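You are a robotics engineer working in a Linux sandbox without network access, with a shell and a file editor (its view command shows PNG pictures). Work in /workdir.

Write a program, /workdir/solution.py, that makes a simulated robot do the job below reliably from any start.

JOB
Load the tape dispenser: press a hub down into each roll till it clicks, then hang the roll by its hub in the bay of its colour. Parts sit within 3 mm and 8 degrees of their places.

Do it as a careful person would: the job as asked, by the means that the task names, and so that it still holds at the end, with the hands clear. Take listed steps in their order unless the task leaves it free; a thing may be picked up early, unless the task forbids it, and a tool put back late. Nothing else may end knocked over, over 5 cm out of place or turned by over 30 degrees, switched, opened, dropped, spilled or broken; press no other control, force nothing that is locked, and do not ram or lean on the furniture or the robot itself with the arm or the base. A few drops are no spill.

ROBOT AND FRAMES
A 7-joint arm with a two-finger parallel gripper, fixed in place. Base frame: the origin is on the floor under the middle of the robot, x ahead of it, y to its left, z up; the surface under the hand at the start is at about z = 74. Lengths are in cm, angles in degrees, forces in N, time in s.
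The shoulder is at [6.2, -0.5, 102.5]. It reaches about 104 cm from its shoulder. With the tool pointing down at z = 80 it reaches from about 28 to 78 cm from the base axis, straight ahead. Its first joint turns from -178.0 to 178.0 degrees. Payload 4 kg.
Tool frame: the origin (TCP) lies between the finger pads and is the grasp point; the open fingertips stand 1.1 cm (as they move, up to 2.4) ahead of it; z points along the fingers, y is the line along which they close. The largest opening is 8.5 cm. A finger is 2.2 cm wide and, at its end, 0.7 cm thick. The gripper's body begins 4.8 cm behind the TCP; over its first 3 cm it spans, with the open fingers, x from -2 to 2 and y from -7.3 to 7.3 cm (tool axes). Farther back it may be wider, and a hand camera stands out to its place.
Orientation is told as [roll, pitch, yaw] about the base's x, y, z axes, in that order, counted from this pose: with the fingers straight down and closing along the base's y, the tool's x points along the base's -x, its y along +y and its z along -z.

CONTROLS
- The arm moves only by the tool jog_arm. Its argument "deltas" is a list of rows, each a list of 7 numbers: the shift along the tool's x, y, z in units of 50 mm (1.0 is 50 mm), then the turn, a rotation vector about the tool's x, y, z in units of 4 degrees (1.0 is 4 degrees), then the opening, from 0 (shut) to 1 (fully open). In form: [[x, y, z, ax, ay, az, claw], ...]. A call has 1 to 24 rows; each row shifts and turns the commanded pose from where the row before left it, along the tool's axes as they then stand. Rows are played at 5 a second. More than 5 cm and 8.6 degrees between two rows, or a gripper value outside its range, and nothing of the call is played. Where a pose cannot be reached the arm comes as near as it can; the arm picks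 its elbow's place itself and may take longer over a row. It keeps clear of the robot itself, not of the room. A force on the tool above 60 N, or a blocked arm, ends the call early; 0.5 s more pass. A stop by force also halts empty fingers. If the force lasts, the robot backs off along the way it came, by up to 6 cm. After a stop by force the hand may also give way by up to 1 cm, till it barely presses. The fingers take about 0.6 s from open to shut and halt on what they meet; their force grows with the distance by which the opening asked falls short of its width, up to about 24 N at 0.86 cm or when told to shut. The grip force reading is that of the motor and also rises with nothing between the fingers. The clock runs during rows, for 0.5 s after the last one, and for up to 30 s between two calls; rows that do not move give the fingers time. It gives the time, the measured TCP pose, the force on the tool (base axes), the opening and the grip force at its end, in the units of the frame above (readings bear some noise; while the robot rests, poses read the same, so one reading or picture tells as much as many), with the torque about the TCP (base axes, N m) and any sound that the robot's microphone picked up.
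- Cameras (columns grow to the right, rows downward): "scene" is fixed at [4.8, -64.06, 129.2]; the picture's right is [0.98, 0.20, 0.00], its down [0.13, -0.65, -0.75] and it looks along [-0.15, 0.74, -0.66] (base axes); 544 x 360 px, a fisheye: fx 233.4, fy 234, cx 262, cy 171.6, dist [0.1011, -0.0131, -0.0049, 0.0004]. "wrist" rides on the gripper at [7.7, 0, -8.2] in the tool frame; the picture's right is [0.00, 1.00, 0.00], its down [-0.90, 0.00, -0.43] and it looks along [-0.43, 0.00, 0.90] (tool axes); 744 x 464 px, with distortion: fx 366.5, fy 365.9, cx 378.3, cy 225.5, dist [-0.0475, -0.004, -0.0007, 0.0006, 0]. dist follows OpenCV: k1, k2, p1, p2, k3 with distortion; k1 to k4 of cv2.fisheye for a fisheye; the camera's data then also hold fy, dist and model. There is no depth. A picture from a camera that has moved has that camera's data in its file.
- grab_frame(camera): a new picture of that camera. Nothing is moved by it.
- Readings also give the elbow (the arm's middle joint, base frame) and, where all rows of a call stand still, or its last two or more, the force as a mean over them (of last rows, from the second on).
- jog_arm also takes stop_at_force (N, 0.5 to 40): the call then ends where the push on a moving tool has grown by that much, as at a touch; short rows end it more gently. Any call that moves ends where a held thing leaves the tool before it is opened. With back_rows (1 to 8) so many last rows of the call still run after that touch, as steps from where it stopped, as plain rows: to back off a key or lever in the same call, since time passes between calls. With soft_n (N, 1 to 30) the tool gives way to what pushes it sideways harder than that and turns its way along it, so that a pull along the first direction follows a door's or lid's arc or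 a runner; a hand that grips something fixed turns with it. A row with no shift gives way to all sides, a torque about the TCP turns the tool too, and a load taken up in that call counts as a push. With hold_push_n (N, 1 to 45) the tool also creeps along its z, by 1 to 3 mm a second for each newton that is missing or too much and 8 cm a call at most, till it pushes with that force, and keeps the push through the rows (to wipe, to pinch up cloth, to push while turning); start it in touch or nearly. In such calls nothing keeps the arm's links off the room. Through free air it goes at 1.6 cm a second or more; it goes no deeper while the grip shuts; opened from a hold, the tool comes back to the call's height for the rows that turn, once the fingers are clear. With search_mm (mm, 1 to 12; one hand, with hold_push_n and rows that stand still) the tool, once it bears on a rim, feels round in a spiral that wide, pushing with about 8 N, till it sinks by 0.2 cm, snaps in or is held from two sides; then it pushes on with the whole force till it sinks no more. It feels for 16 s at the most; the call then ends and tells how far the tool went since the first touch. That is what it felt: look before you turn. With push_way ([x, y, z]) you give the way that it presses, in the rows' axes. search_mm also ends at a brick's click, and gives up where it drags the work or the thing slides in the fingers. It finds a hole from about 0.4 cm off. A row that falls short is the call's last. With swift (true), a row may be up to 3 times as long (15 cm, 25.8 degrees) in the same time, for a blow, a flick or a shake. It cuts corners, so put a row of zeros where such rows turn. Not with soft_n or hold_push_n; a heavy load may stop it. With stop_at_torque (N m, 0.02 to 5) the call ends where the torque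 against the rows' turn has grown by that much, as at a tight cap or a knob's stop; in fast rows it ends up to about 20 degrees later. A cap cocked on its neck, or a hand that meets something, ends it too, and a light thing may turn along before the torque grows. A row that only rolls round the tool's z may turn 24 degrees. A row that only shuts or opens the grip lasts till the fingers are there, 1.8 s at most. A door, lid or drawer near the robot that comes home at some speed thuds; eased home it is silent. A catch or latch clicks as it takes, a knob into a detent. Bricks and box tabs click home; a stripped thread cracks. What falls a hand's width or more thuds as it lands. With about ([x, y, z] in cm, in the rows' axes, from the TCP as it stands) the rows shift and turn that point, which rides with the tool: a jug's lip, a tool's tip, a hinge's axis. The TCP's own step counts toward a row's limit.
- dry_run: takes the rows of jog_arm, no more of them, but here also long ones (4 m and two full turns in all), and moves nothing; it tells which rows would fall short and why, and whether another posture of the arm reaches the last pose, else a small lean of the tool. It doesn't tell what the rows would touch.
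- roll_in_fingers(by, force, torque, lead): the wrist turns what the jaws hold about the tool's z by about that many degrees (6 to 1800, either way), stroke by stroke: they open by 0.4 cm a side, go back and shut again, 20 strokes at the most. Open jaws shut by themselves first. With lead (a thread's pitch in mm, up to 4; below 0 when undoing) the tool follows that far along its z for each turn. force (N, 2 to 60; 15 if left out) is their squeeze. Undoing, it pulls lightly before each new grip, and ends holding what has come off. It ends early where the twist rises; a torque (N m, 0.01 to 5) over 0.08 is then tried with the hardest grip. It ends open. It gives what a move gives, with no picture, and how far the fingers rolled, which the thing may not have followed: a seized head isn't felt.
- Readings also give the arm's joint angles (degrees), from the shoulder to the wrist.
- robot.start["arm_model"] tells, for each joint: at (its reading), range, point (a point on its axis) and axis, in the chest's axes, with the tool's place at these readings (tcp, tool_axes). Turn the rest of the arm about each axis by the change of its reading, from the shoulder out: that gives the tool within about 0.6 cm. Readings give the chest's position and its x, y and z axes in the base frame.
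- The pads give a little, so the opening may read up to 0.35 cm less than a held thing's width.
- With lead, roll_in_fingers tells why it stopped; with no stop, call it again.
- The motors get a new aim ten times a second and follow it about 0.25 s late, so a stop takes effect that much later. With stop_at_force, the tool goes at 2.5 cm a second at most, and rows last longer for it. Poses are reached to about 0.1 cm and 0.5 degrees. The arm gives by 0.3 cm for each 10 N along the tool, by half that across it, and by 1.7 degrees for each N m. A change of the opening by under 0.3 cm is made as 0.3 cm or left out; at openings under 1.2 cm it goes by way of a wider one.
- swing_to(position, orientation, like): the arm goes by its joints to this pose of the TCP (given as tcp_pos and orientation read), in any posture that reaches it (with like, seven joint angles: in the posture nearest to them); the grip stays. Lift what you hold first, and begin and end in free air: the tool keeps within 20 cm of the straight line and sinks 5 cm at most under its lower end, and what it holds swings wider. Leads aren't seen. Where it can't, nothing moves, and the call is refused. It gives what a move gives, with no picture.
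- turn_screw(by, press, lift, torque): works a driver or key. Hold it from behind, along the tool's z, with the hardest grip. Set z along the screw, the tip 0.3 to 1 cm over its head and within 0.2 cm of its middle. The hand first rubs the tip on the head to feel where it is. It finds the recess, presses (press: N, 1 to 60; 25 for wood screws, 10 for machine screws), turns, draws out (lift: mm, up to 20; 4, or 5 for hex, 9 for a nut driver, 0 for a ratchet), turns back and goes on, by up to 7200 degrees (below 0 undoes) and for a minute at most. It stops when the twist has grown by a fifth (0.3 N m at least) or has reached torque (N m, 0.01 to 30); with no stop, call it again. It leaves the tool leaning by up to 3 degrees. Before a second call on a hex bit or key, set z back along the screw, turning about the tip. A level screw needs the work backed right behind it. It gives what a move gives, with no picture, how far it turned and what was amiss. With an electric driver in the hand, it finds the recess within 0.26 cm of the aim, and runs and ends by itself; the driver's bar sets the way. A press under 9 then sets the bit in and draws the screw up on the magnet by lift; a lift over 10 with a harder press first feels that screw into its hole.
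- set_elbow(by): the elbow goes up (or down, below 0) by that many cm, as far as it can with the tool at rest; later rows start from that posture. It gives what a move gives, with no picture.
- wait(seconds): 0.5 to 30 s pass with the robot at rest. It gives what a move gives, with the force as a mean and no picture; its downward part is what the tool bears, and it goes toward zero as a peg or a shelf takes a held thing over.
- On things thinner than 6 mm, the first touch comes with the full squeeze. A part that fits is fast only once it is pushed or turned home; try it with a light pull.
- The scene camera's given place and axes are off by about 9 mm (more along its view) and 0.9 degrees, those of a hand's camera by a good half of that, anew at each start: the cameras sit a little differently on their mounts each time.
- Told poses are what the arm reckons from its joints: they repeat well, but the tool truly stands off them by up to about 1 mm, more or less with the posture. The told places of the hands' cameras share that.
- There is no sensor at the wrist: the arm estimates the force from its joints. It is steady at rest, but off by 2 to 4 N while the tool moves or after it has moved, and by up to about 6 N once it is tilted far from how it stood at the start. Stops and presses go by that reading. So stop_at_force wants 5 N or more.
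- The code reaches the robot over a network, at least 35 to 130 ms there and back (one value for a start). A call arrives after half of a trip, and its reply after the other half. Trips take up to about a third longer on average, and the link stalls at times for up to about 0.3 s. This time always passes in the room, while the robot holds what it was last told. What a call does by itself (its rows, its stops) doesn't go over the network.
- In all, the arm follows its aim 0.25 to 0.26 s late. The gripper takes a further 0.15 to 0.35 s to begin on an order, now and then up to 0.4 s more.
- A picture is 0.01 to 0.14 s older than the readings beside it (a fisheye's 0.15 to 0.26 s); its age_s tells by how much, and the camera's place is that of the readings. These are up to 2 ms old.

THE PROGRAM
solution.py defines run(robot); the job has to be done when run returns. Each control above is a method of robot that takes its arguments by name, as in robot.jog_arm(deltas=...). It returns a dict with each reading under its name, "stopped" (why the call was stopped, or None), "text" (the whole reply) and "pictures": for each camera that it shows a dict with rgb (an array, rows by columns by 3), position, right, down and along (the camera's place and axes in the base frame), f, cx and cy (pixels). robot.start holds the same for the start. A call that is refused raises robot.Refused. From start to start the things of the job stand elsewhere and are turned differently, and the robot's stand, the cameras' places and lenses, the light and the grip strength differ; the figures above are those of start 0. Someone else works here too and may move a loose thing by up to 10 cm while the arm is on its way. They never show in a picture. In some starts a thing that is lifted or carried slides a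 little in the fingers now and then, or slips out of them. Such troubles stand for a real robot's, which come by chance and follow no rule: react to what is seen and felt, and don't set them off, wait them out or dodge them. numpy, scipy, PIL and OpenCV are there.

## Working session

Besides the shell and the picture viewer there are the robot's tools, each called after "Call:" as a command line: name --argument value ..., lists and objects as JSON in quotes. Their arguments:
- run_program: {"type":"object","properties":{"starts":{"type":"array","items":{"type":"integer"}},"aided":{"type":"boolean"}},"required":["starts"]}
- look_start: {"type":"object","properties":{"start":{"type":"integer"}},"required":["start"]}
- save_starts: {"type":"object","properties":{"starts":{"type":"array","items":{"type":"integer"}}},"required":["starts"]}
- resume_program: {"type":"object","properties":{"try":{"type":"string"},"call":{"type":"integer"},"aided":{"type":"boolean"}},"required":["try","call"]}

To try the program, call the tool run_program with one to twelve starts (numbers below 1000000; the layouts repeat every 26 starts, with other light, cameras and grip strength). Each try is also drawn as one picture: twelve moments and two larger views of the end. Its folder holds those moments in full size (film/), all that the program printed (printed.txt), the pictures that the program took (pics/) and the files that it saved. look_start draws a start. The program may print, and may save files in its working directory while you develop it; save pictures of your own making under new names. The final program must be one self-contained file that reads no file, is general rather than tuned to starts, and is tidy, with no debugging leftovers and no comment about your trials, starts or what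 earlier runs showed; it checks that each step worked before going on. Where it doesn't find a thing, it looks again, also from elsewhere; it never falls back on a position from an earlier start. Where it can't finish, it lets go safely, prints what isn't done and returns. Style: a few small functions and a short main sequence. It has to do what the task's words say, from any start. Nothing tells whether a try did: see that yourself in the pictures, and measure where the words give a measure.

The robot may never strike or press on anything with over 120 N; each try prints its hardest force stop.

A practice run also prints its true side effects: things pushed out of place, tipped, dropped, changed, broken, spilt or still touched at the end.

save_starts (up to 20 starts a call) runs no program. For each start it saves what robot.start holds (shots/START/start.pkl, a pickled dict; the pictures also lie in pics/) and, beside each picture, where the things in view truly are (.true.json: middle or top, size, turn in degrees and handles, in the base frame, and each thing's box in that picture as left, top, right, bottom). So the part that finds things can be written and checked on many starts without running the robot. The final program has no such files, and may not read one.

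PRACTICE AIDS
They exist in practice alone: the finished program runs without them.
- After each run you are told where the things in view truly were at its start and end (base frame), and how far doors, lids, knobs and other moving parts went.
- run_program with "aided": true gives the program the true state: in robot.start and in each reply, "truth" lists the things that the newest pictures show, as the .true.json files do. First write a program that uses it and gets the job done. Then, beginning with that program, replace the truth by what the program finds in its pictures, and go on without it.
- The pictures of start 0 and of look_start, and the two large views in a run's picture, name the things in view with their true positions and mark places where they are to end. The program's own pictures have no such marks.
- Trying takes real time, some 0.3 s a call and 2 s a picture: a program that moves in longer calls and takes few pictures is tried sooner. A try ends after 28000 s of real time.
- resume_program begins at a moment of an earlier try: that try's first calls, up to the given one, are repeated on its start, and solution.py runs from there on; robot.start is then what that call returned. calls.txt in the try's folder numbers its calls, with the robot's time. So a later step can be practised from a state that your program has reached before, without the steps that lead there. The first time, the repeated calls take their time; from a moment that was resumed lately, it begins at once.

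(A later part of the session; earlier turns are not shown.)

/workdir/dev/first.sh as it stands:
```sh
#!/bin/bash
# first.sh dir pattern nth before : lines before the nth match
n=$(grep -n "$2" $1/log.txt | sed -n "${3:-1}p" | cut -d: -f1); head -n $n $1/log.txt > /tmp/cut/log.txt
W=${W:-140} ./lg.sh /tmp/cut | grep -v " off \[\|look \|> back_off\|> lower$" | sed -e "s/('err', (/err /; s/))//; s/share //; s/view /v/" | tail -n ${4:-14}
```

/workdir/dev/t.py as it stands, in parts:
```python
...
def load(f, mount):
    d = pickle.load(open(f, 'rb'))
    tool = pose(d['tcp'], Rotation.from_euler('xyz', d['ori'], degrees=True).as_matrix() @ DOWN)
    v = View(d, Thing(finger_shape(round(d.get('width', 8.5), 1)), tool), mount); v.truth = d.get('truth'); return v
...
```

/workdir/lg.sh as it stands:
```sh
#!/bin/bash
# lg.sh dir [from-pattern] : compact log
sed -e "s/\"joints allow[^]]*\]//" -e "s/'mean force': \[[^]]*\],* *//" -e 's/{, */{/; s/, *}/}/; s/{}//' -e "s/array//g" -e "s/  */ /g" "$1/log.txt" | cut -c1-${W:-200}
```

```bash
cd /workdir; mkdir -p /tmp/cut; for s in 130 131 132 133 134 135 136 137; do echo "== $s"; grep -n "SETBACK" runs/014_start$s/log.txt | head -8 | cut -c1-120; tail -1 runs/014_start$s/log.txt; done; W=170 dev/first.sh runs/014_start131 "did not click" 1 45
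```

```text
== 130
358:[528] SETBACK a hub did not click
604:[830] SETBACK the part could not be set down
620:[851] SETBACK the part could not be set down
633:[882] SETBACK the part could not be set down
646:[913] SETBACK the part could not be set down
659:[947] SETBACK the part could not be set down
673:[980] SETBACK the part could not be set down
686:[1017] SETBACK the part could not be set down
[1335] END 368.258144369
== 131
143:[230] SETBACK a hub did not click
405:[576] SETBACK the part could not be set down
628:[834] SETBACK a hub did not click
771:[1069] SETBACK a hub did not click
930:[1298] SETBACK the part could not be set down
1029:[1403] SETBACK the part could not be set down
[1530] END 230.22007257
== 132
383:[555] SETBACK the part could not be set down
[818] END 102.02773295
== 133
429:[655] SETBACK the part could not be set down
542:[786] SETBACK the part could not be set down
701:[948] SETBACK the part could not be set down
750:[1014] SETBACK the part could not be set down
763:[1036] SETBACK the part could not be set down
776:[1072] SETBACK the part could not be set down
789:[1108] SETBACK the part could not be set down
802:[1144] SETBACK the part could not be set down
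[1451] END 347.507330574
== 134
460:[595] SETBACK the thing is not in the fingers
[618] END 94.580718831
== 135
466:[642] SETBACK the part could not be set down
481:[662] SETBACK the part could not be set down
494:[681] SETBACK the part could not be set down
507:[699] SETBACK the part could not be set down
520:[717] SETBACK the part could not be set down
533:[736] SETBACK the part could not be set down
546:[757] SETBACK the part could not be set down
559:[778] SETBACK the part could not be set down
[953] END 119.799239022
== 136
417:[533] SETBACK the part could not be set down
428:[554] SETBACK the thing is not in the fingers
504:[673] SETBACK the part could not be set down
[813] END 98.078495841
== 137
323:[545] SETBACK the fingers did not close on the part
572:[872] SETBACK the part could not be set down
590:[902] SETBACK the part could not be set down
603:[923] SETBACK the part could not be set down
616:[957] SETBACK the part could not be set down
629:[990] SETBACK the part could not be set down
642:[1010] SETBACK the part could not be set down
655:[1048] SETBACK the part could not be set down
[1283] END 288.402393817
[146] > lower 6
[149] #57 jog 8 12 [72.78, 33.85, 84.17] F [-0.8, -0.7, 0.6] w 1.65 
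[154] #58 jog 22 6 [72.7, 33.8, 81.22] F [-0.8, -0.6, 3.9] w 1.65 
[154] < lower 0.24
[159] #59 jog 23 [72.63, 33.76, 81.19] F [-1.5, -1.5, 4.4] w 1.65 
[160] #60 jog 1 6 [72.61, 33.74, 81.18] F [-0.3, -1.0, 3.6] w 1.65 
[165] #61 jog 23 36 [72.84, 33.84, 81.16] F [-6.9, -3.7, 23.1] w 1.68 
[167] #62 jog 9 [72.68, 33.77, 88.0] F [-0.8, -0.8, 0.6] w 1.65 
[167] fit ROLL_BLOCK v18 0.70 [67.46 28.91 74.61] [0. 0. 1.] moved [0.02 0.02 0. ] 0.0 err [-0.04, 0.11, -0.79]
[167] fit ROLL v18 0.83 [72.34 33.47 77.16] [0. 0. 1.] moved [ 0.22 0.07 -0. ] 0.0 err [-0.06, 0.07, 0.06]
[167] fit HUB v18 0.80 [72.26 33.48 77.43] [-0. -0. 1.] moved [0.14 0.07 0.07] 0.0 err [-0.14, 0.08, 0.03]
[167] > rub_and_press 0.35
[167] > lower 6
[170] #64 jog 8 12 [72.95, 33.86, 84.13] F [-1.4, -1.0, 0.0] w 1.65 
[175] #65 jog 22 6 [72.88, 33.8, 81.24] F [-1.5, -0.4, 3.9] w 1.65 
[175] < lower 0.26
[180] #66 jog 23 [72.55, 33.79, 81.21] F [-2.8, -1.3, 4.8] w 1.65 
[181] #67 jog 1 6 [72.6, 33.79, 81.21] F [-2.7, -1.2, 5.3] w 1.65 
[186] #68 jog 23 36 [72.87, 33.86, 81.19] F [-8.3, -4.2, 24.2] w 1.68 
[188] #69 jog 9 [72.72, 33.8, 87.99] F [-0.8, -0.8, -0.3] w 1.65 
[188] fit ROLL_BLOCK v19 0.70 [67.46 28.91 74.61] [0. 0. 1.] moved [ 0. -0. 0.] 0.0 err [-0.04, 0.11, -0.79]
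[188] fit ROLL v19 0.84 [72.56 33.47 77.16] [ 0. -0. 1.] moved [0.42 0.04 0. ] 0.0 err [-0.04, 0.07, 0.06]
[188] fit HUB v19 0.82 [72.48 33.48 77.48] [-0. -0. 1.] moved [0.35 0.05 0.12] 0.0 err [-0.12, 0.08, 0.08]
[188] > rub_and_press 0.35
[188] > lower 6
[191] #71 jog 8 12 [73.12, 33.8, 84.12] F [-0.1, 0.1, 1.1] w 1.65 
[196] #72 jog 22 6 [73.09, 33.76, 81.22] F [-0.5, -0.5, 3.6] w 1.65 
[196] < lower 0.24
[201] #73 jog 23 [72.6, 33.79, 81.19] F [-2.7, 0.0, 4.2] w 1.65 
[202] #74 jog 1 6 [72.62, 33.78, 81.2] F [-2.3, 0.3, 3.5] w 1.65 
[207] #75 jog 23 36 [72.79, 33.85, 81.21] F [-9.3, -4.4, 23.0] w 1.68 
[209] #76 jog 9 [72.69, 33.79, 87.96] F [-0.9, -0.7, 0.0] w 1.65 
[209] fit ROLL_BLOCK v20 0.71 [67.48 28.91 74.62] [0. 0. 1.] moved [0.02 0.01 0. ] 0.0 err [-0.02, 0.11, -0.78]
[209] fit ROLL v20 0.83 [72.59 33.49 77.16] [ 0. -0. 1.] moved [ 0.46 0.06 -0. ] 0.0 err [-0.01, 0.09, 0.06]
[209] fit HUB v20 0.81 [72.55 33.5 77.53] [-0. -0. 1.] moved [0.41 0.07 0.17] 0.0 err [-0.05, 0.1 , 0.13]
[209] > rub_and_press 0.35
[209] > lower 6
[212] #78 jog 8 12 [73.19, 33.84, 84.1] F [-0.7, -0.3, 0.3] w 1.65 
[217] #79 jog 22 6 [73.12, 33.83, 81.23] F [-1.5, -1.9, 4.9] w 1.65 
[217] < lower 0.25
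[222] #80 jog 23 [72.63, 33.81, 81.21] F [-1.8, -1.6, 5.1] w 1.65 
[223] #81 jog 1 6 [72.64, 33.81, 81.21] F [-1.5, -1.5, 4.3] w 1.65 
[228] #82 jog 23 36 [72.8, 33.86, 81.18] F [-8.7, -5.3, 23.8] w 1.68 
[230] #83 jog 9 [72.69, 33.79, 87.85] F [-0.1, -0.8, 0.2] w 1.65 
[230] SETBACK a hub did not click
```

```bash
cd /workdir; W=170 dev/first.sh runs/014_start131 "did not click" 1 85 | head -42; echo; W=170 dev/first.sh runs/014_start130 "did not click" 1 60 | head -45
```

```text
[49] fit ROLL v5 0.98 [62.91 33.53 77.16] [0. 0. 1.] moved [-0.01 0.02 -0. ] 0.0 err [-0.09, 0.03, 0.06]
[49] fit ROLL v5 0.94 [71.97 24.17 77.16] [0. 0. 1.] moved [ 0. 0.01 -0. ] 0.0 err [-0.03, 0.07, 0.06]
[49] fit ROLL v5 0.93 [72.12 33.38 77.16] [-0. -0. 1.] moved [ 0.01 0.02 -0. ] 0.0 err [-0.08, 0.08, 0.06]
[49] survey {'roll block': ([67.4, 28.8], 0.93), 'mat': ([75.1, 6.2], 0.85), 'leaflet': ([83.3, 6.1], 0.81), 'hub block': ([66.7, -15.7], 0.91), 'dispenser': ([68.3, 0.7]
[49] survey {'cream': ([72.1, 33.4, 77.2], 0, 0.93, True), 'red': ([62.9, 33.5, 77.2], 0, 0.98, True), 'blue': ([72.0, 24.2, 77.2], 0, 0.94, True), 'green': ([62.8, 24.3,
[49] survey [([57.3, -14.4, 76.1], 81, 0.79), ([70.1, -12.4, 77.3], 0, 0.75), ([76.1, -29.1, 75.5], 79, 0.66), ([59.5, -30.4, 76.1], 136, 0.49)]
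[49] > transfer
[74] #26 jog 2 [66.62, 31.58, 89.03] F [0.1, -1.9, 0.7] w 8.53 
[92] fit HUB v12 0.86 [ 57.26 -14.36 76.03] [-0.98 0.07 0.16] moved [ 0. 0.04 -0.09] 1.9 err [-0.04, 0.04, 0.13]
[92] move w3.1 merit 4.3 lean 60 [72.12 33.38 78.66]
[92] move w3.1 merit 3.8 lean 60 [62.91 33.53 78.66]
[92] move w3.1 merit 4.1 lean 60 [71.97 24.17 78.66]
[92] move w3.1 merit 3.5 lean 60 [62.78 24.33 78.66]
[92] > take
[100] #35 jog 2 [56.49, -5.91, 85.55] F [-2.8, -2.0, -0.1] w 4.32 
[106] fit HUB v13 0.79 [ 57.18 -14.41 76.03] [-0.98 0.07 0.16] moved [-0.08 -0.05 -0. ] 0.1 err [-0.12, -0.01, 0.13]
[109] #39 jog 8 12 [55.3, -14.32, 80.95] F [-3.0, -1.0, 1.4] w 4.32 
[114] #40 jog 22 8 [55.34, -14.29, 77.67] F [-0.7, -0.3, 0.4] w 4.32 
[114] < lower -0.12
[115] #41 jog 2 [55.34, -14.3, 77.68] F [-0.9, -0.2, 0.8] w 3.04 
[117] #42 jog 9 [55.34, -14.29, 84.81] F [-1.0, -0.5, 0.4] w 3.04 
[117] > deliver
[126] fit HUB v14 0.67 [72.04 33.35 85.57] [0. 0. 1.] moved [ 0. -0.09 -0.03] 0.0 err [-0.06, 0.05, 0.07]
[126] fit ROLL v14 0.68 [72.12 33.28 77.16] [-0. -0. 1.] moved [ 0. -0.11 0. ] 0.0 err [-0.08, -0.02, 0.06]
[126] > lower_held 1.3
[129] #47 jog 9 12 [70.9, 32.7, 83.59] F [-5.3, 0.7, 1.1] w 3.04 
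[129] fit HUB v15 0.68 [72.02 33.39 81.4 ] [ 0. -0. 1.] moved [-0.1 0.07 -0.07] 0.0 err [-0.08, -0.01, 0.1 ]
[134] #49 jog 21 8 [71.06, 32.75, 80.58] F [-4.3, 0.5, 1.1] w 3.04 
[134] fit HUB v16 0.62 [72.21 33.45 78.39] [0. 0. 1.] moved [ 0.02 0.03 -0.02] 0.0 err [-0.09, 0.05, 0.09]
[134] < lower_held 1
[136] #51 jog 2 [71.05, 32.74, 80.55] F [-4.4, 0.7, 1.3] w 4.23 
[138] #52 jog 7 [71.0, 32.8, 87.61] F [-4.4, 0.6, -0.7] w 4.23 
[138] < deliver 1
[138] < transfer 1
[138] > press_home
[139] #53 jog 2 [71.0, 32.81, 87.6] F [-4.6, 0.2, -1.1] w 1.65 
[146] fit ROLL_BLOCK v17 0.63 [67.44 28.89 74.61] [0. 0. 1.] moved [-0. 0.05 0. ] 0.0 err [-0.06, 0.09, -0.79]
[146] fit ROLL v17 0.85 [72.22 33.47 77.16] [-0. -0. 1.] moved [ 0.09 0.2 -0. ] 0.0 err [-0.08, 0.07, 0.06]
[146] fit HUB v17 0.82 [72.15 33.47 77.43] [-0. -0. 1.] moved [0.03 0.19 0.07] 0.0 err [-0.15, 0.07, 0.03]
[146] > rub_and_press 0.2
[146] > lower 6
[149] #57 jog 8 12 [72.78, 33.85, 84.17] F [-0.8, -0.7, 0.6] w 1.65 

[425] fit HUB v45 0.55 [62.08 39.84 81.31] [-0. -0.01 1. ] moved [-0.04 -0.04 -0.02] 0.0 err [-0.12, 0.04, -0.09]
[430] #170 jog 20 8 [61.16, 39.05, 80.6] F [1.7, -4.2, -2.8] w 3.03 
[430] fit HUB v46 0.52 [62.15 39.89 78.56] [-0. 0. 1.] moved [-0.02 0.04 0.14] 0.0 err [-0.15, -0.01, 0.06]
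[430] fit HUB v46 0.64 [62.75 40.4 78.42] [-0.46 -0.4 0.8 ] moved [-0.04 0.05 0.22] 5.4 err [ 0.45, 0.5 , -0.08]
[430] < lower_held 1
[432] #172 jog 2 [61.23, 39.08, 80.7] F [1.3, -3.7, -3.3] w 4.25 
[434] #173 jog 7 [61.04, 39.12, 87.65] F [-0.5, -6.3, -3.7] w 4.25 
[434] < deliver 1
[434] < transfer 1
[434] > press_home
[436] #174 jog 2 [61.05, 39.13, 87.63] F [-0.6, -6.3, -3.8] w 1.63 
[443] fit ROLL_BLOCK v47 0.80 [67.06 35.55 74.61] [-0. 0. 1.] moved [0.02 0.03 0. ] 0.0 err [-0.04, -0.05, -0.79]
[443] fit ROLL v47 0.84 [62.3 39.83 77.16] [-0. 0. 1.] moved [ 0.21 -0.06 -0. ] 0.0 err [-0.1 , -0.07, 0.06]
[443] fit HUB v47 0.79 [62.27 39.86 77.59] [-0. -0. 1.] moved [ 0.17 -0.02 0.23] 0.0 err [-0.03, -0.04, 0.19]
[443] > rub_and_press 0.2
[443] > lower 6
[446] #179 jog 8 12 [62.78, 40.18, 84.14] F [0.4, -2.7, -1.4] w 1.63 
[451] #180 jog 22 6 [62.71, 40.21, 81.21] F [0.2, -2.7, 1.3] w 1.63 
[451] < lower 0.23
[456] #181 jog 23 [62.59, 40.2, 81.19] F [-0.3, -2.3, 3.5] w 1.67 
[457] #182 jog 1 6 [62.59, 40.2, 81.19] F [-0.1, -2.1, 2.6] w 1.67 
[462] #183 jog 23 36 [62.92, 40.34, 81.16] F [-4.0, -5.1, 21.9] w 1.43 
[465] #184 jog 9 [62.68, 40.25, 88.0] F [1.0, -0.4, -1.4] w 1.56 
[465] fit ROLL_BLOCK v48 0.80 [67.06 35.54 74.61] [-0. 0. 1.] moved [-0. -0.02 0. ] 0.0 err [-0.04, -0.06, -0.79]
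[465] fit ROLL v48 0.84 [62.43 39.91 77.16] [0. 0. 1.] moved [ 0.24 0.05 -0. ] 0.0 err [-0.07, -0.09, 0.06]
[465] fit HUB v48 0.79 [62.39 39.95 77.6 ] [-0. 0. 1.] moved [0.2 0.09 0.24] 0.0 err [-0.01, -0.05, 0.2 ]
[465] > rub_and_press 0.35
[465] > lower 6
[467] #186 jog 8 12 [62.83, 40.28, 84.16] F [0.0, 0.0, -0.5] w 1.56 
[472] #187 jog 22 6 [62.78, 40.24, 81.23] F [0.1, -1.8, 1.4] w 1.6 
[472] < lower 0.25
[477] #188 jog 23 [62.49, 40.2, 81.2] F [-0.8, -0.9, 2.4] w 1.6 
[478] #189 jog 1 6 [62.51, 40.2, 81.2] F [-0.7, -0.9, 2.7] w 1.6 
[483] #190 jog 23 36 [62.71, 40.26, 81.16] F [-5.7, -6.0, 22.5] w 1.67 
[486] #191 jog 9 [62.69, 40.21, 88.02] F [0.3, -0.8, -1.4] w 1.56 
[486] fit ROLL_BLOCK v49 0.84 [67.08 35.54 74.62] [-0. 0. 1.] moved [0.02 0.01 0. ] 0.0 err [-0.02, -0.06, -0.78]
[486] fit ROLL v49 0.84 [62.6 39.93 77.16] [0. 0. 1.] moved [ 0.41 0.08 -0. ] 0.0 err [-0. , -0.07, 0.06]
[486] fit HUB v49 0.79 [62.56 39.97 77.59] [-0. 0. 1.] moved [0.37 0.12 0.23] 0.0 err [-0.04, -0.03, 0.19]
[486] > rub_and_press 0.35
[486] > lower 6
[488] #193 jog 8 12 [63.0, 40.37, 84.16] F [-0.5, -1.8, -1.0] w 1.56 
[493] #194 jog 22 6 [62.97, 40.3, 81.22] F [-0.8, -1.5, 1.0] w 1.6 
[493] < lower 0.24
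[498] #195 jog 23 [62.45, 40.22, 81.22] F [-1.6, -0.9, 2.1] w 1.6 
[499] #196 jog 1 6 [62.45, 40.21, 81.22] F [-0.9, -0.7, 0.8] w 1.6 
```

```bash
cd /workdir; python - <<'E'
import pickle,numpy as np
for d,v in (('runs/014_start131',17),('runs/014_start131',18),('runs/014_start131',20)):
    p=pickle.load(open(f'{d}/v{v:03}.pk','rb'))
    for t in p['truth']: print({k:v for k,v in t.items() if k not in('box',)})
    print()
E
```

```text
{'name': 'tape dispenser', 'centre': [68.3, 0.6, 77.1], 'size': [22.6, 11.8, 5.1], 'yaw': -172.0, 'tilt': 0, 'foot_top_z': [74.6, 79.7]}
{'name': 'cream tape roll', 'centre': [72.3, 33.4, 77.1], 'size': [5.6, 5.6, 1.9], 'yaw': -92.0, 'tilt': 0, 'foot_top_z': [76.2, 78.1]}
{'name': 'red tape roll', 'centre': [63.0, 33.5, 77.1], 'size': [5.6, 5.6, 1.9], 'yaw': -91.0, 'tilt': 0, 'foot_top_z': [76.2, 78.1]}
{'name': 'blue tape roll', 'centre': [72.0, 24.1, 77.1], 'size': [5.6, 5.6, 1.9], 'yaw': -91.0, 'tilt': 0, 'foot_top_z': [76.2, 78.1]}
{'name': 'green tape roll', 'centre': [62.8, 24.3, 77.1], 'size': [5.6, 5.6, 1.9], 'yaw': -91.0, 'tilt': 0, 'foot_top_z': [76.2, 78.1]}
{'name': 'tape hub', 'centre': [72.3, 33.4, 77.4], 'size': [3.1, 3.1, 4.5], 'yaw': -161.0, 'tilt': 2, 'foot_top_z': [75.1, 79.7]}
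{'name': 'tape hub', 'centre': [59.8, -31.1, 75.3], 'size': [3.1, 3.1, 4.5], 'yaw': -126.0, 'tilt': 81, 'foot_top_z': [73.2, 77.5]}
{'name': 'tape hub', 'centre': [70.1, -12.5, 77.2], 'size': [3.1, 3.1, 4.5], 'yaw': -91.0, 'tilt': 0, 'foot_top_z': [75.0, 79.5]}
{'name': 'tape hub', 'centre': [76.2, -29.2, 75.3], 'size': [3.1, 3.1, 4.5], 'yaw': -47.0, 'tilt': 81, 'foot_top_z': [73.2, 77.5]}
{'name': 'roll block', 'centre': [67.5, 28.8, 75.4], 'size': [16.0, 16.0, 1.6], 'yaw': -91.0, 'tilt': 0, 'foot_top_z': [74.6, 76.2]}
{'name': 'yellow t-shirt', 'centre': [75.3, 58.0, 77.5], 'corners': [[64.4, 64.8, 74.4], [72.5, 48.0, 74.6], [85.5, 51.7, 74.7], [79.1, 66.5, 75.0]], 'top_z': 86.8, 'own_corners': [[67.2, 58.5, 74.2], [74.8, 60.3, 74.1], [76.9, 48.2, 74.1], [69.2, 65.3, 74.3]], 'lies_open': 0.17, 'neck': [84.4, 52.8, 74.2]}
{'name': 'green craft board', 'centre': [75.1, 6.1, 74.3], 'size': [62.0, 56.0, 0.6], 'yaw': -91.0, 'tilt': 0, 'foot_top_z': [74.0, 74.6]}
{'name': 'dispenser leaflet', 'centre': [92.7, 5.8, 87.9], 'size': [42.0, 19.3, 26.5], 'yaw': -91.0, 'tilt': 0, 'foot_top_z': [74.6, 101.1]}

{'name': 'tape dispenser', 'centre': [68.3, 0.6, 77.1], 'size': [22.6, 11.8, 5.1], 'yaw': -172.0, 'tilt': 0, 'foot_top_z': [74.6, 79.7]}
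{'name': 'cream tape roll', 'centre': [72.4, 33.4, 77.1], 'size': [5.6, 5.6, 1.9], 'yaw': -92.0, 'tilt': 0, 'foot_top_z': [76.2, 78.1]}
{'name': 'red tape roll', 'centre': [63.0, 33.5, 77.1], 'size': [5.6, 5.6, 1.9], 'yaw': -91.0, 'tilt': 0, 'foot_top_z': [76.2, 78.1]}
{'name': 'blue tape roll', 'centre': [72.0, 24.1, 77.1], 'size': [5.6, 5.6, 1.9], 'yaw': -91.0, 'tilt': 0, 'foot_top_z': [76.2, 78.1]}
{'name': 'green tape roll', 'centre': [62.8, 24.3, 77.1], 'size': [5.6, 5.6, 1.9], 'yaw': -91.0, 'tilt': 0, 'foot_top_z': [76.2, 78.1]}
{'name': 'tape hub', 'centre': [72.4, 33.4, 77.4], 'size': [3.1, 3.1, 4.5], 'yaw': -161.0, 'tilt': 2, 'foot_top_z': [75.1, 79.7]}
{'name': 'tape hub', 'centre': [59.8, -31.1, 75.3], 'size': [3.1, 3.1, 4.5], 'yaw': -126.0, 'tilt': 81, 'foot_top_z': [73.2, 77.5]}
{'name': 'tape hub', 'centre': [70.1, -12.5, 77.2], 'size': [3.1, 3.1, 4.5], 'yaw': -91.0, 'tilt': 0, 'foot_top_z': [75.0, 79.5]}
{'name': 'tape hub', 'centre': [76.2, -29.2, 75.3], 'size': [3.1, 3.1, 4.5], 'yaw': -47.0, 'tilt': 81, 'foot_top_z': [73.2, 77.5]}
{'name': 'roll block', 'centre': [67.5, 28.8, 75.4], 'size': [16.0, 16.0, 1.6], 'yaw': -91.0, 'tilt': 0, 'foot_top_z': [74.6, 76.2]}
{'name': 'yellow t-shirt', 'centre': [75.3, 58.0, 77.5], 'corners': [[64.4, 64.8, 74.4], [72.5, 48.0, 74.6], [85.5, 51.7, 74.7], [79.1, 66.5, 75.0]], 'top_z': 86.8, 'own_corners': [[67.2, 58.5, 74.2], [74.8, 60.3, 74.1], [76.9, 48.2, 74.1], [69.2, 65.3, 74.3]], 'lies_open': 0.17, 'neck': [84.4, 52.8, 74.2]}
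{'name': 'green craft board', 'centre': [75.1, 6.2, 74.3], 'size': [62.0, 56.0, 0.6], 'yaw': -91.0, 'tilt': 0, 'foot_top_z': [74.0, 74.6]}
{'name': 'dispenser leaflet', 'centre': [92.7, 5.8, 87.9], 'size': [42.0, 19.3, 26.5], 'yaw': -91.0, 'tilt': 0, 'foot_top_z': [74.6, 101.1]}

{'name': 'tape dispenser', 'centre': [68.3, 0.6, 77.1], 'size': [22.6, 11.8, 5.1], 'yaw': -172.0, 'tilt': 0, 'foot_top_z': [74.6, 79.7]}
{'name': 'cream tape roll', 'centre': [72.6, 33.4, 77.1], 'size': [5.6, 5.6, 1.9], 'yaw': -94.0, 'tilt': 0, 'foot_top_z': [76.2, 78.1]}
{'name': 'red tape roll', 'centre': [63.0, 33.5, 77.1], 'size': [5.6, 5.6, 1.9], 'yaw': -91.0, 'tilt': 0, 'foot_top_z': [76.2, 78.1]}
{'name': 'blue tape roll', 'centre': [72.0, 24.1, 77.1], 'size': [5.6, 5.6, 1.9], 'yaw': -91.0, 'tilt': 0, 'foot_top_z': [76.2, 78.1]}
{'name': 'green tape roll', 'centre': [62.8, 24.3, 77.1], 'size': [5.6, 5.6, 1.9], 'yaw': -91.0, 'tilt': 0, 'foot_top_z': [76.2, 78.1]}
{'name': 'tape hub', 'centre': [72.6, 33.4, 77.4], 'size': [3.1, 3.1, 4.5], 'yaw': -166.0, 'tilt': 2, 'foot_top_z': [75.1, 79.7]}
{'name': 'tape hub', 'centre': [59.8, -31.1, 75.3], 'size': [3.1, 3.1, 4.5], 'yaw': -126.0, 'tilt': 81, 'foot_top_z': [73.2, 77.5]}
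{'name': 'tape hub', 'centre': [70.1, -12.5, 77.2], 'size': [3.1, 3.1, 4.5], 'yaw': -91.0, 'tilt': 0, 'foot_top_z': [75.0, 79.5]}
{'name': 'tape hub', 'centre': [76.2, -29.2, 75.3], 'size': [3.1, 3.1, 4.5], 'yaw': -47.0, 'tilt': 81, 'foot_top_z': [73.2, 77.5]}
{'name': 'roll block', 'centre': [67.5, 28.8, 75.4], 'size': [16.0, 16.0, 1.6], 'yaw': -91.0, 'tilt': 0, 'foot_top_z': [74.6, 76.2]}
{'name': 'yellow t-shirt', 'centre': [75.3, 58.0, 77.5], 'corners': [[64.4, 64.8, 74.4], [72.5, 48.0, 74.6], [85.5, 51.7, 74.7], [79.1, 66.5, 75.0]], 'top_z': 86.8, 'own_corners': [[67.2, 58.5, 74.2], [74.8, 60.3, 74.1], [76.9, 48.2, 74.1], [69.2, 65.3, 74.3]], 'lies_open': 0.17, 'neck': [84.4, 52.8, 74.2]}
{'name': 'green craft board', 'centre': [75.1, 6.2, 74.3], 'size': [62.0, 56.0, 0.6], 'yaw': -91.0, 'tilt': 0, 'foot_top_z': [74.0, 74.6]}
{'name': 'dispenser leaflet', 'centre': [92.7, 5.8, 87.9], 'size': [42.0, 19.3, 26.5], 'yaw': -91.0, 'tilt': 0, 'foot_top_z': [74.6, 101.1]}
```

```bash
cd /workdir; cat dev/x1.py; head -c 600 dev/model.py; echo; for s in 130 131 132 133 134 135 136 137; do echo "== $s"; grep -h " 23 36 " runs/014_start$s/log.txt | sed -e "s/'mean force': \[[^]]*\],* *//" | cut -c1-170; done | head -70
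```

```text
def run(robot):
    arm = Arm.__new__(Arm)
    st = dict(robot.start); st['arm_model'] = MODEL
    class R:
        start = st; Refused = robot.Refused
        def __getattr__(self, n): return getattr(robot, n)
    arm = Arm(R()); arm.asked = 4.5
    q0 = arm.joints; print('at', q0, arm.tool[:3, 3])
    goal = np.array([-1., 34, -22, 122, -62, -28, -132]); tool = arm.forward(goal[None])[0]
    def go(q, tag, like=True):
        g = arm.forward(q[None])[0][0]; a = Rotation.from_matrix(g[:3, :3] @ DOWN).as_euler('xyz', True)
        try:
            r = robot.swing_to(position=g[:3, 3].tolist(), orientation=a.tolist(), **({'like': q.tolist()} if like else {})); arm.reply = r
            print(tag, 'ok', q.round(), '->', np.round(r['joint angles'])); return True
        except robot.Refused as e: print(tag, q.round(), 'REF', e); return False
    if go(goal, 'goal'): go(q0, 'back')
    for s in (0.25, 0.5, 0.75, 0.9, 1.0): go(q0 + s * (goal - q0), f's{s}')
    arm.ordered = arm.tool; print(arm.slide(tool[0]), arm.joints.round(), (arm.tool - tool[0])[:3, 3].round(2), arm.reply['stopped'])
MODEL = {'at': [-32.88, 24.34, -65.22, 87.21, 22.14, 82.57, 146.89], 'range': [[-175.0, 175.0], [-126.0, 126.0], [-175.0, 175.0], [2.0, 145.0], [-175.0, 175.0], [-117.0, 117.0], [-175.0, 175.0]], 'point': [[6.0, 0.0, -12.84], [5.71, -0.45, 0.0], [12.64, -5.69, 19.17], [19.63, -9.89, 38.58], [36.62, 1.95, 36.14], [45.39, 7.72, 34.78], [45.4, 7.75, 18.04]], 'axis': [[0.0, 0.0, 1.0], [0.5429, 0.8398, 0.0], [-0.3461, 0.2237, -0.9111], [-0.4671, 0.8011, 0.3742], [-0.8295, -0.5436, 0.1282], [-0.548, 0.8365, 0.0005], [-0.0007, -0.001, 1.0]], 'slides': [False, False, False, False, False, False, False]
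== 130
[234]   #87 jog 23 36 [71.59, 40.6, 80.94] F [-4.9, -4.7, 16.7] w 1.67 {'heard': 'snap'}
[321]   #123 jog 23 36 [72.52, 31.54, 80.9] F [-9.0, -4.5, 19.5] w 1.6 {'heard': 'snap'}
[462]   #183 jog 23 36 [62.92, 40.34, 81.16] F [-4.0, -5.1, 21.9] w 1.43 
[483]   #190 jog 23 36 [62.71, 40.26, 81.16] F [-5.7, -6.0, 22.5] w 1.67 
[505]   #197 jog 23 36 [62.87, 40.17, 81.14] F [-6.2, -8.0, 23.0] w 1.12 
[526]   #204 jog 23 36 [62.85, 40.17, 81.1] F [-5.3, -6.4, 22.9] w 1.39 
[701]   #278 jog 23 36 [62.72, 30.24, 80.84] F [-3.0, -1.5, 22.9] w 1.77 {'heard': 'snap'}
== 131
[165]   #61 jog 23 36 [72.84, 33.84, 81.16] F [-6.9, -3.7, 23.1] w 1.68 
[186]   #68 jog 23 36 [72.87, 33.86, 81.19] F [-8.3, -4.2, 24.2] w 1.68 
[207]   #75 jog 23 36 [72.79, 33.85, 81.21] F [-9.3, -4.4, 23.0] w 1.68 
[228]   #82 jog 23 36 [72.8, 33.86, 81.18] F [-8.7, -5.3, 23.8] w 1.68 
[337]   #121 jog 23 36 [63.55, 33.88, 80.9] F [-9.2, -6.4, 23.8] w 1.65 {'heard': 'snap'}
[425]   #157 jog 23 36 [72.43, 24.72, 80.87] F [-6.0, -3.6, 22.0] w 1.71 {'heard': 'snap'}
[516]   #193 jog 23 36 [62.32, 24.27, 80.88] F [-4.8, -3.3, 23.5] w 1.65 {'heard': 'snap'}
[768]   #309 jog 23 36 [72.64, 33.63, 81.25] F [-5.9, -3.7, 21.5] w 1.68 
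[790]   #316 jog 23 36 [72.6, 33.52, 81.2] F [-6.6, -4.8, 22.2] w 1.33 
[811]   #323 jog 23 36 [72.29, 33.41, 81.21] F [-6.2, -4.5, 22.3] w 1.65 
[832]   #330 jog 23 36 [72.25, 33.4, 81.2] F [-10.9, -4.9, 23.3] w 1.65 
[1004]   #404 jog 23 36 [72.64, 33.58, 81.24] F [-7.8, -3.3, 21.2] w 1.68 
[1025]   #411 jog 23 36 [72.53, 33.61, 81.25] F [-8.1, -3.3, 22.8] w 1.68 
[1046]   #418 jog 23 36 [72.45, 33.54, 81.24] F [-6.3, -3.6, 23.2] w 1.68 
[1067]   #425 jog 23 36 [72.32, 33.47, 81.25] F [-6.3, -3.1, 22.8] w 1.68 
[1212]   #486 jog 23 36 [72.7, 33.71, 81.27] F [-5.2, -3.2, 19.7] w 1.59 
[1233]   #493 jog 23 36 [72.31, 33.58, 80.97] F [-8.0, -4.1, 20.4] w 1.59 {'heard': 'snap'}
== 132
[178]   #65 jog 23 36 [66.17, 35.4, 80.91] F [-8.4, -3.0, 23.4] w 1.64 {'heard': 'snap'}
[268]   #102 jog 23 36 [55.95, 34.74, 80.89] F [-6.1, -4.4, 26.1] w 1.64 {'heard': 'snap'}
[333]   #127 jog 23 36 [66.34, 26.1, 80.92] F [-7.9, -3.2, 23.5] w 1.64 {'heard': 'snap'}
[494]   #187 jog 23 36 [56.11, 25.44, 80.9] F [-9.0, -2.7, 29.6] w 1.68 {'heard': 'snap'}
== 133
[256]   #91 jog 23 36 [65.5, 35.17, 80.9] F [-7.0, -5.2, 24.2] w 1.68 {'heard': 'snap'}
[359]   #132 jog 23 36 [64.33, 25.42, 80.9] F [-7.6, -1.1, 23.4] w 1.68 {'heard': 'snap'}
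[510]   #194 jog 23 36 [55.4, 34.72, 80.85] F [-6.7, -3.4, 26.7] w 1.88 {'heard': 'snap'}
[590]   #229 jog 23 36 [55.52, 25.6, 80.82] F [-2.3, 0.6, 26.3] w 1.77 {'heard': 'snap'}
== 134
[138]   #49 jog 23 36 [74.63, 30.2, 81.01] F [-4.1, -3.6, 19.3] w 1.65 {'heard': 'snap'}
[197]   #73 jog 23 36 [65.8, 30.6, 80.91] F [-6.0, -5.3, 24.0] w 1.68 {'heard': 'snap'}
[342]   #131 jog 23 36 [74.89, 21.11, 80.91] F [-6.6, -1.0, 19.9] w 1.68 {'heard': 'snap'}
[430]   #169 jog 23 36 [64.51, 20.9, 80.9] F [-7.7, -3.0, 24.6] w 1.68 {'heard': 'snap'}
== 135
[235]   #85 jog 23 36 [72.55, 42.09, 80.98] F [-5.4, -1.8, 18.5] w 1.68 {'heard': 'snap'}
[325]   #122 jog 23 36 [71.94, 33.2, 80.88] F [-7.1, -3.5, 21.9] w 1.68 {'heard': 'snap'}
[389]   #146 jog 23 36 [62.86, 34.1, 80.84] F [-8.3, -2.3, 26.2] w 1.8 {'heard': 'snap'}
[480]   #186 jog 23 36 [63.74, 43.34, 80.89] F [-7.9, -4.7, 22.6] w 1.59 {'heard': 'snap'}
== 136
[168]   #60 jog 23 36 [72.74, 40.35, 81.01] F [-5.3, -2.9, 19.4] w 1.66 {'heard': 'snap'}
[240]   #86 jog 23 36 [63.92, 40.53, 80.89] F [-8.8, -4.9, 23.1] w 1.66 {'heard': 'snap'}
[296]   #110 jog 23 36 [73.21, 31.25, 80.91] F [-6.7, -0.4, 20.5] w 1.66 {'heard': 'snap'}
[392]   #149 jog 23 36 [64.02, 31.25, 80.9] F [-7.1, -1.9, 24.7] w 1.66 {'heard': 'snap'}
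== 137
[234]   #89 jog 23 36 [65.25, 35.9, 80.89] F [-7.2, -5.5, 25.8] w 1.68 {'heard': 'snap'}
[404]   #153 jog 23 36 [63.82, 26.32, 80.89] F [-6.2, -2.9, 23.4] w 1.63 {'heard': 'snap'}
[505]   #193 jog 23 36 [55.18, 35.62, 80.87] F [-7.4, -5.5, 27.8] w 1.68 {'heard': 'snap'}
[722]   #280 jog 23 36 [54.65, 26.5, 80.87] F [-7.7, -5.3, 29.0] w 1.68 {'heard': 'snap'}
```

```bash
cd /workdir; W=170 dev/first.sh runs/014_start135 "could not be set" 1 42; echo; W=170 dev/first.sh runs/014_start130 "could not be set" 1 42
```

```text
[583] #235 jog 8 12 [70.78, 33.35, 81.89] F [-0.2, 0.7, 3.9] w 7.05 
[588] #236 jog 22 8 [70.74, 33.37, 78.91] F [0.0, 0.7, 4.2] w 7.05 
[588] < lower 0.19
[589] #237 jog 2 [70.73, 33.38, 78.91] F [-0.7, 0.9, 4.8] w 5.48 
[592] #238 jog 9 [70.77, 33.31, 85.92] F [1.4, 0.6, 0.2] w 5.48 
[592] > deliver
[602] fit LOADED_ROLL v57 0.82 [67.54 19.23 85.71] [-0.72 -0.69 -0. ] moved [ 0.11 0.12 -0.06] 0.0 err [-0.06, -0.07, 0.01]
[602] fit DISPENSER v57 0.61 [66.73 16.03 74.61] [ 0. -0. 1.] moved [-0. 0.03 -0. ] 0.0 err [ 0.03, 0.03, -2.49]
[602] > lower_held 0
[605] #244 jog 8 12 [66.16, 17.92, 82.57] F [1.7, -0.6, 2.4] w 5.48 
[605] fit LOADED_ROLL v58 0.73 [67.46 19.18 81.78] [-0.72 -0.69 0. ] moved [0.04 0.05 0.01] 0.0 err [-0.04, -0.02, 0.08]
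[610] #246 jog 21 8 [66.12, 17.91, 79.62] F [1.7, -0.7, 4.6] w 5.48 
[610] fit LOADED_ROLL v59 0.36 [64.34 16.13 78.84] [-0.73 -0.69 0. ] moved [-3.09 -3.04 -0. ] 0.0 err [0.74, 0.63, 0.04]
[610] fit LOADED_ROLL v59 0.64 [67.78 20.25 79.53] [-0.1 -0.52 -0.85] moved [0.95 1.64 1.41] 64.5 err [0.38, 1.05, 0.73]
[610] < lower_held 0
[613] #248 jog 8 [66.05, 17.92, 86.49] F [0.5, -0.8, 0.5] w 5.48 
[621] fit LOADED_ROLL v60 0.16 [67.48 18.57 84.98] [ 0.72 0.69 -0. ] moved [-0.15 -0.17 -0.81] 0.0 err [-0.92, -1.13, -1.32]
[621] fit LOADED_ROLL v60 0.34 [67.99 18.96 85.87] [0.48 0.55 0.69] moved [-0.07 0.05 -0.41] 5.9 err [-0.41, -0.74, -0.43]
[621] fit DISPENSER v60 0.39 [66.71 16. 74.61] [ 0. -0. 1.] moved [-0.01 -0.03 0. ] 0.0 err [ 0.01, 0. , -2.49]
[621] fit DISPENSER v60 0.52 [66.71 15.96 74.76] [-0. 0.01 1. ] moved [-0.02 -0.07 0.15] 0.4 err [ 0.01, -0.04, -2.34]
[621] > lower_held 0
[624] #252 jog 8 12 [68.37, 20.05, 84.44] F [-0.8, -0.8, 2.9] w 5.48 
[624] fit LOADED_ROLL v61 0.15 [67.28 19.1 83. ] [ 0.72 0.69 -0. ] moved [-0.14 -0.05 1.11] 0.0 err [-0.92, -1. , 0.5 ]
[624] fit LOADED_ROLL v61 0.34 [67.78 19.37 82.04] [0.48 0.55 0.68] moved [0.16 0.09 0.49] 2.6 err [-0.42, -0.73, -0.46]
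[628] #254 jog 21 8 [68.44, 20.06, 83.66] F [0.4, 0.4, 2.9] w 5.48 {'stopped': 'stopped in row 14: the force on the tool changed by as much '}
[628] fit LOADED_ROLL v62 0.14 [67.37 19.14 82.02] [0.72 0.69 0. ] moved [-0.13 -0.02 0.92] 0.0 err [-0.93, -0.96, 0.32]
[628] fit LOADED_ROLL v62 0.36 [67.87 19.35 81.1 ] [0.44 0.55 0.71] moved [-0.06 0.02 -0.5 ] 8.2 err [-0.43, -0.75, -0.6 ]
[628] < lower_held 0
[631] #256 jog 7 [68.44, 20.1, 90.6] F [1.5, -1.7, -0.4] w 5.48 
[632] fit LOADED_ROLL v63 0.17 [67.4 18.58 84.83] [0.72 0.69 0. ] moved [-0.24 -0.21 -0.91] 0.0 err [-1. , -1.22, -1.47]
[632] fit LOADED_ROLL v63 0.34 [68.01 19.01 85.85] [0.47 0.54 0.69] moved [-0.05 0.05 -0.39] 6.5 err [-0.39, -0.79, -0.45]
[632] fit DISPENSER v63 0.49 [66.71 15.96 74.76] [-0. 0.01 1. ] moved [0.01 0.01 0. ] 0.0 err [ 0.01, -0.04, -2.34]
[632] > lower_held 0
[635] #259 jog 8 12 [68.38, 20.09, 84.45] F [0.7, 0.4, 0.9] w 5.48 
[635] fit LOADED_ROLL v64 0.17 [67.38 19.17 83.02] [0.72 0.69 0. ] moved [-0.04 -0.03 1.12] 0.0 err [-0.82, -1.03, 0.52]
[635] fit LOADED_ROLL v64 0.30 [67.76 19.37 81.89] [0.47 0.55 0.69] moved [-0.09 0.01 -0.5 ] 6.4 err [-0.44, -0.83, -0.61]
[639] #261 jog 21 8 [68.43, 20.05, 83.65] F [0.8, -0.3, 1.7] w 5.48 {'stopped': 'stopped in row 12: the force on the tool changed by as much '}
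[639] fit LOADED_ROLL v65 0.16 [67.47 19.25 80.66] [0.72 0.69 0.01] moved [-0.02 0.09 -0.43] 0.0 err [-0.83, -0.95, -1.04]
[639] fit LOADED_ROLL v65 0.35 [67.83 19.38 81.12] [0.46 0.55 0.7 ] moved [0.11 0.06 0.47] 2.4 err [-0.47, -0.82, -0.58]
[639] < lower_held 0
[642] #263 jog 7 [68.37, 20.09, 90.62] F [0.8, 2.3, -0.3] w 5.48 
[642] SETBACK the part could not be set down

[771] fit LOADED_ROLL v80 0.85 [71.98 31.33 77.17] [0. 0. 1.] moved [-0.01 -0.03 0. ] 0.0 err [-0.02, -0.07, 0.07]
[774] #314 jog 8 12 [72.15, 30.54, 81.89] F [-0.9, -5.1, -1.7] w 6.87 
[778] #315 jog 22 8 [72.1, 30.54, 78.81] F [-1.5, -5.6, -1.4] w 6.87 
[778] < lower 0.08
[780] #316 jog 2 [72.14, 30.49, 78.81] F [-0.8, -5.3, -2.1] w 5.58 
[782] #317 jog 9 [72.11, 30.56, 85.84] F [-0.7, -5.6, -2.8] w 5.58 
[782] > deliver
[792] fit LOADED_ROLL v81 0.79 [66.55 6.35 85.58] [-0.98 -0.18 0.01] moved [ 0.1 0.03 -0.09] 0.0 err [-0.05, 0.05, 0.08]
[792] fit DISPENSER v81 0.63 [69.04 8.5 74.61] [-0. 0. 1.] moved [ 0.13 -0.02 -0. ] 0.0 err [ 0.04, 0.1 , -2.49]
[792] > lower_held 0
[794] #321 jog 8 12 [64.94, 5.92, 82.57] F [0.7, -2.6, -3.2] w 5.58 
[794] fit LOADED_ROLL v82 0.77 [66.6 6.24 81.76] [-0.98 -0.18 -0. ] moved [-0.01 0.01 0.01] 0.0 err [-0.1 , 0.14, 0.06]
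[800] #323 jog 21 8 [64.99, 5.95, 79.62] F [0.9, -2.4, 1.4] w 5.58 
[800] fit LOADED_ROLL v83 0.38 [62.84 5.65 78.98] [-0.98 -0.18 0. ] moved [-3.85 -0.63 0.16] 0.0 err [1.54, 0.45, 0.18]
[800] fit LOADED_ROLL v83 0.59 [67.41 6.35 80.27] [-0.34 -0.14 -0.93] moved [1.52 0.22 0.83] 29.3 err [0.71, 0.15, 1.47]
[800] < lower_held 0
[802] #325 jog 8 [64.96, 5.92, 86.59] F [1.9, -2.2, -2.9] w 5.58 
[811] fit LOADED_ROLL v84 0.29 [65.93 5.97 84.17] [0.98 0.18 0. ] moved [-0.69 -0.02 -1.58] 0.0 err [-2.47, -0.13, -1.83]
[811] fit LOADED_ROLL v84 0.28 [66.19 6.03 84.62] [0.98 0.15 0.14] moved [-1.32 -0.05 -1.15] 31.7 err [-2.21, -0.07, -1.38]
[811] fit DISPENSER v84 0.46 [68.97 8.46 74.61] [-0. 0. 1.] moved [-0.08 -0.04 -0. ] 0.0 err [-0.03, 0.06, -2.49]
[811] > lower_held 0
[814] #329 jog 9 12 [68.14, 6.32, 83.78] F [1.0, -0.5, -1.8] w 5.58 
[814] fit LOADED_ROLL v85 0.26 [66.5 6.16 82.31] [0.98 0.18 0. ] moved [-0.16 -0.1 0.59] 0.0 err [-2. , -0.14, 0.41]
[814] fit LOADED_ROLL v85 0.30 [66.75 6.18 82.18] [ 0.97 0.19 -0.15] moved [-0.72 -0.2 1.38] 56.5 err [-1.75, -0.12, 0.28]
[817] #331 jog 21 8 [68.18, 6.42, 82.84] F [2.4, -2.9, 0.7] w 5.58 {'stopped': 'stopped in row 11: the force on the tool changed by as much '}
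[817] fit LOADED_ROLL v86 0.22 [66.68 6.37 80.75] [0.98 0.18 0.01] moved [-0.03 0. -0.02] 0.0 err [-1.92, -0.03, -0.25]
[817] fit LOADED_ROLL v86 0.31 [67.3 6.46 79.77] [ 0.66 -0.01 0.75] moved [ 0.04 -0.01 0.06] 7.0 err [-1.3 , 0.06, -1.23]
[817] < lower_held 0
[820] #333 jog 8 [68.1, 6.39, 89.83] F [1.3, -1.5, -3.0] w 5.58 
[821] fit LOADED_ROLL v87 0.31 [66.14 6.04 84.57] [ 0.98 0.18 -0. ] moved [-0.49 0.05 -1.19] 0.0 err [-2.36, -0.06, -1.43]
[821] fit LOADED_ROLL v87 0.32 [67.67 6.1 85.88] [0.67 0.08 0.74] moved [0.45 0.03 0.83] 1.8 err [-0.83, 0. , -0.12]
[821] fit DISPENSER v87 0.49 [68.95 8.47 74.61] [-0. 0. 1.] moved [-0.02 0. -0. ] 0.0 err [-0.05, 0.07, -2.49]
[821] > lower_held 0
[824] #336 jog 9 12 [68.09, 6.23, 83.77] F [0.6, -1.0, -1.4] w 5.58 
[824] fit LOADED_ROLL v88 0.22 [66.58 6.2 81.7 ] [ 0.98 0.18 -0. ] moved [-0.01 0.01 -0.02] 0.0 err [-1.82, -0. , -0.2 ]
[824] fit LOADED_ROLL v88 0.29 [67.08 6.24 81.89] [0.84 0.13 0.52] moved [-0.01 -0.03 1.15] 16.4 err [-1.32, 0.04, -0.01]
[828] #338 jog 20 8 [68.18, 6.36, 82.84] F [0.3, 1.1, 1.3] w 5.58 {'stopped': 'stopped in row 11: the force on the tool changed by as much '}
[828] fit LOADED_ROLL v89 0.23 [66.02 6.56 79.41] [ 0.98 0.18 -0. ] moved [-0.66 0.25 -1.38] 0.0 err [-2.48, 0.16, -1.59]
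[828] fit LOADED_ROLL v89 0.28 [67.68 6.43 80.88] [0.67 0.11 0.74] moved [0.45 0.02 0.93] 0.4 err [-0.82, 0.03, -0.12]
[828] < lower_held 0
[830] #340 jog 7 [68.11, 6.17, 89.84] F [0.1, -1.2, -3.5] w 5.58 
[830] SETBACK the part could not be set down
```

```bash
cd /workdir; python - <<'E'
import cv2,glob,numpy as np
ims=[]
for d,v in (('135',58),('135',59),('130',82),('130',83)):
    f=sorted(glob.glob(f'runs/014_start{d}/f{v:03}_*.jpg'),key=lambda f:int(f.split('_')[-1][:-4]))[0]
    ims.append(cv2.imread(f))
cv2.imwrite('/tmp/o.jpg',np.vstack([np.hstack(ims[:2]),np.hstack(ims[2:])]))
E
```

```text
(no output)
```

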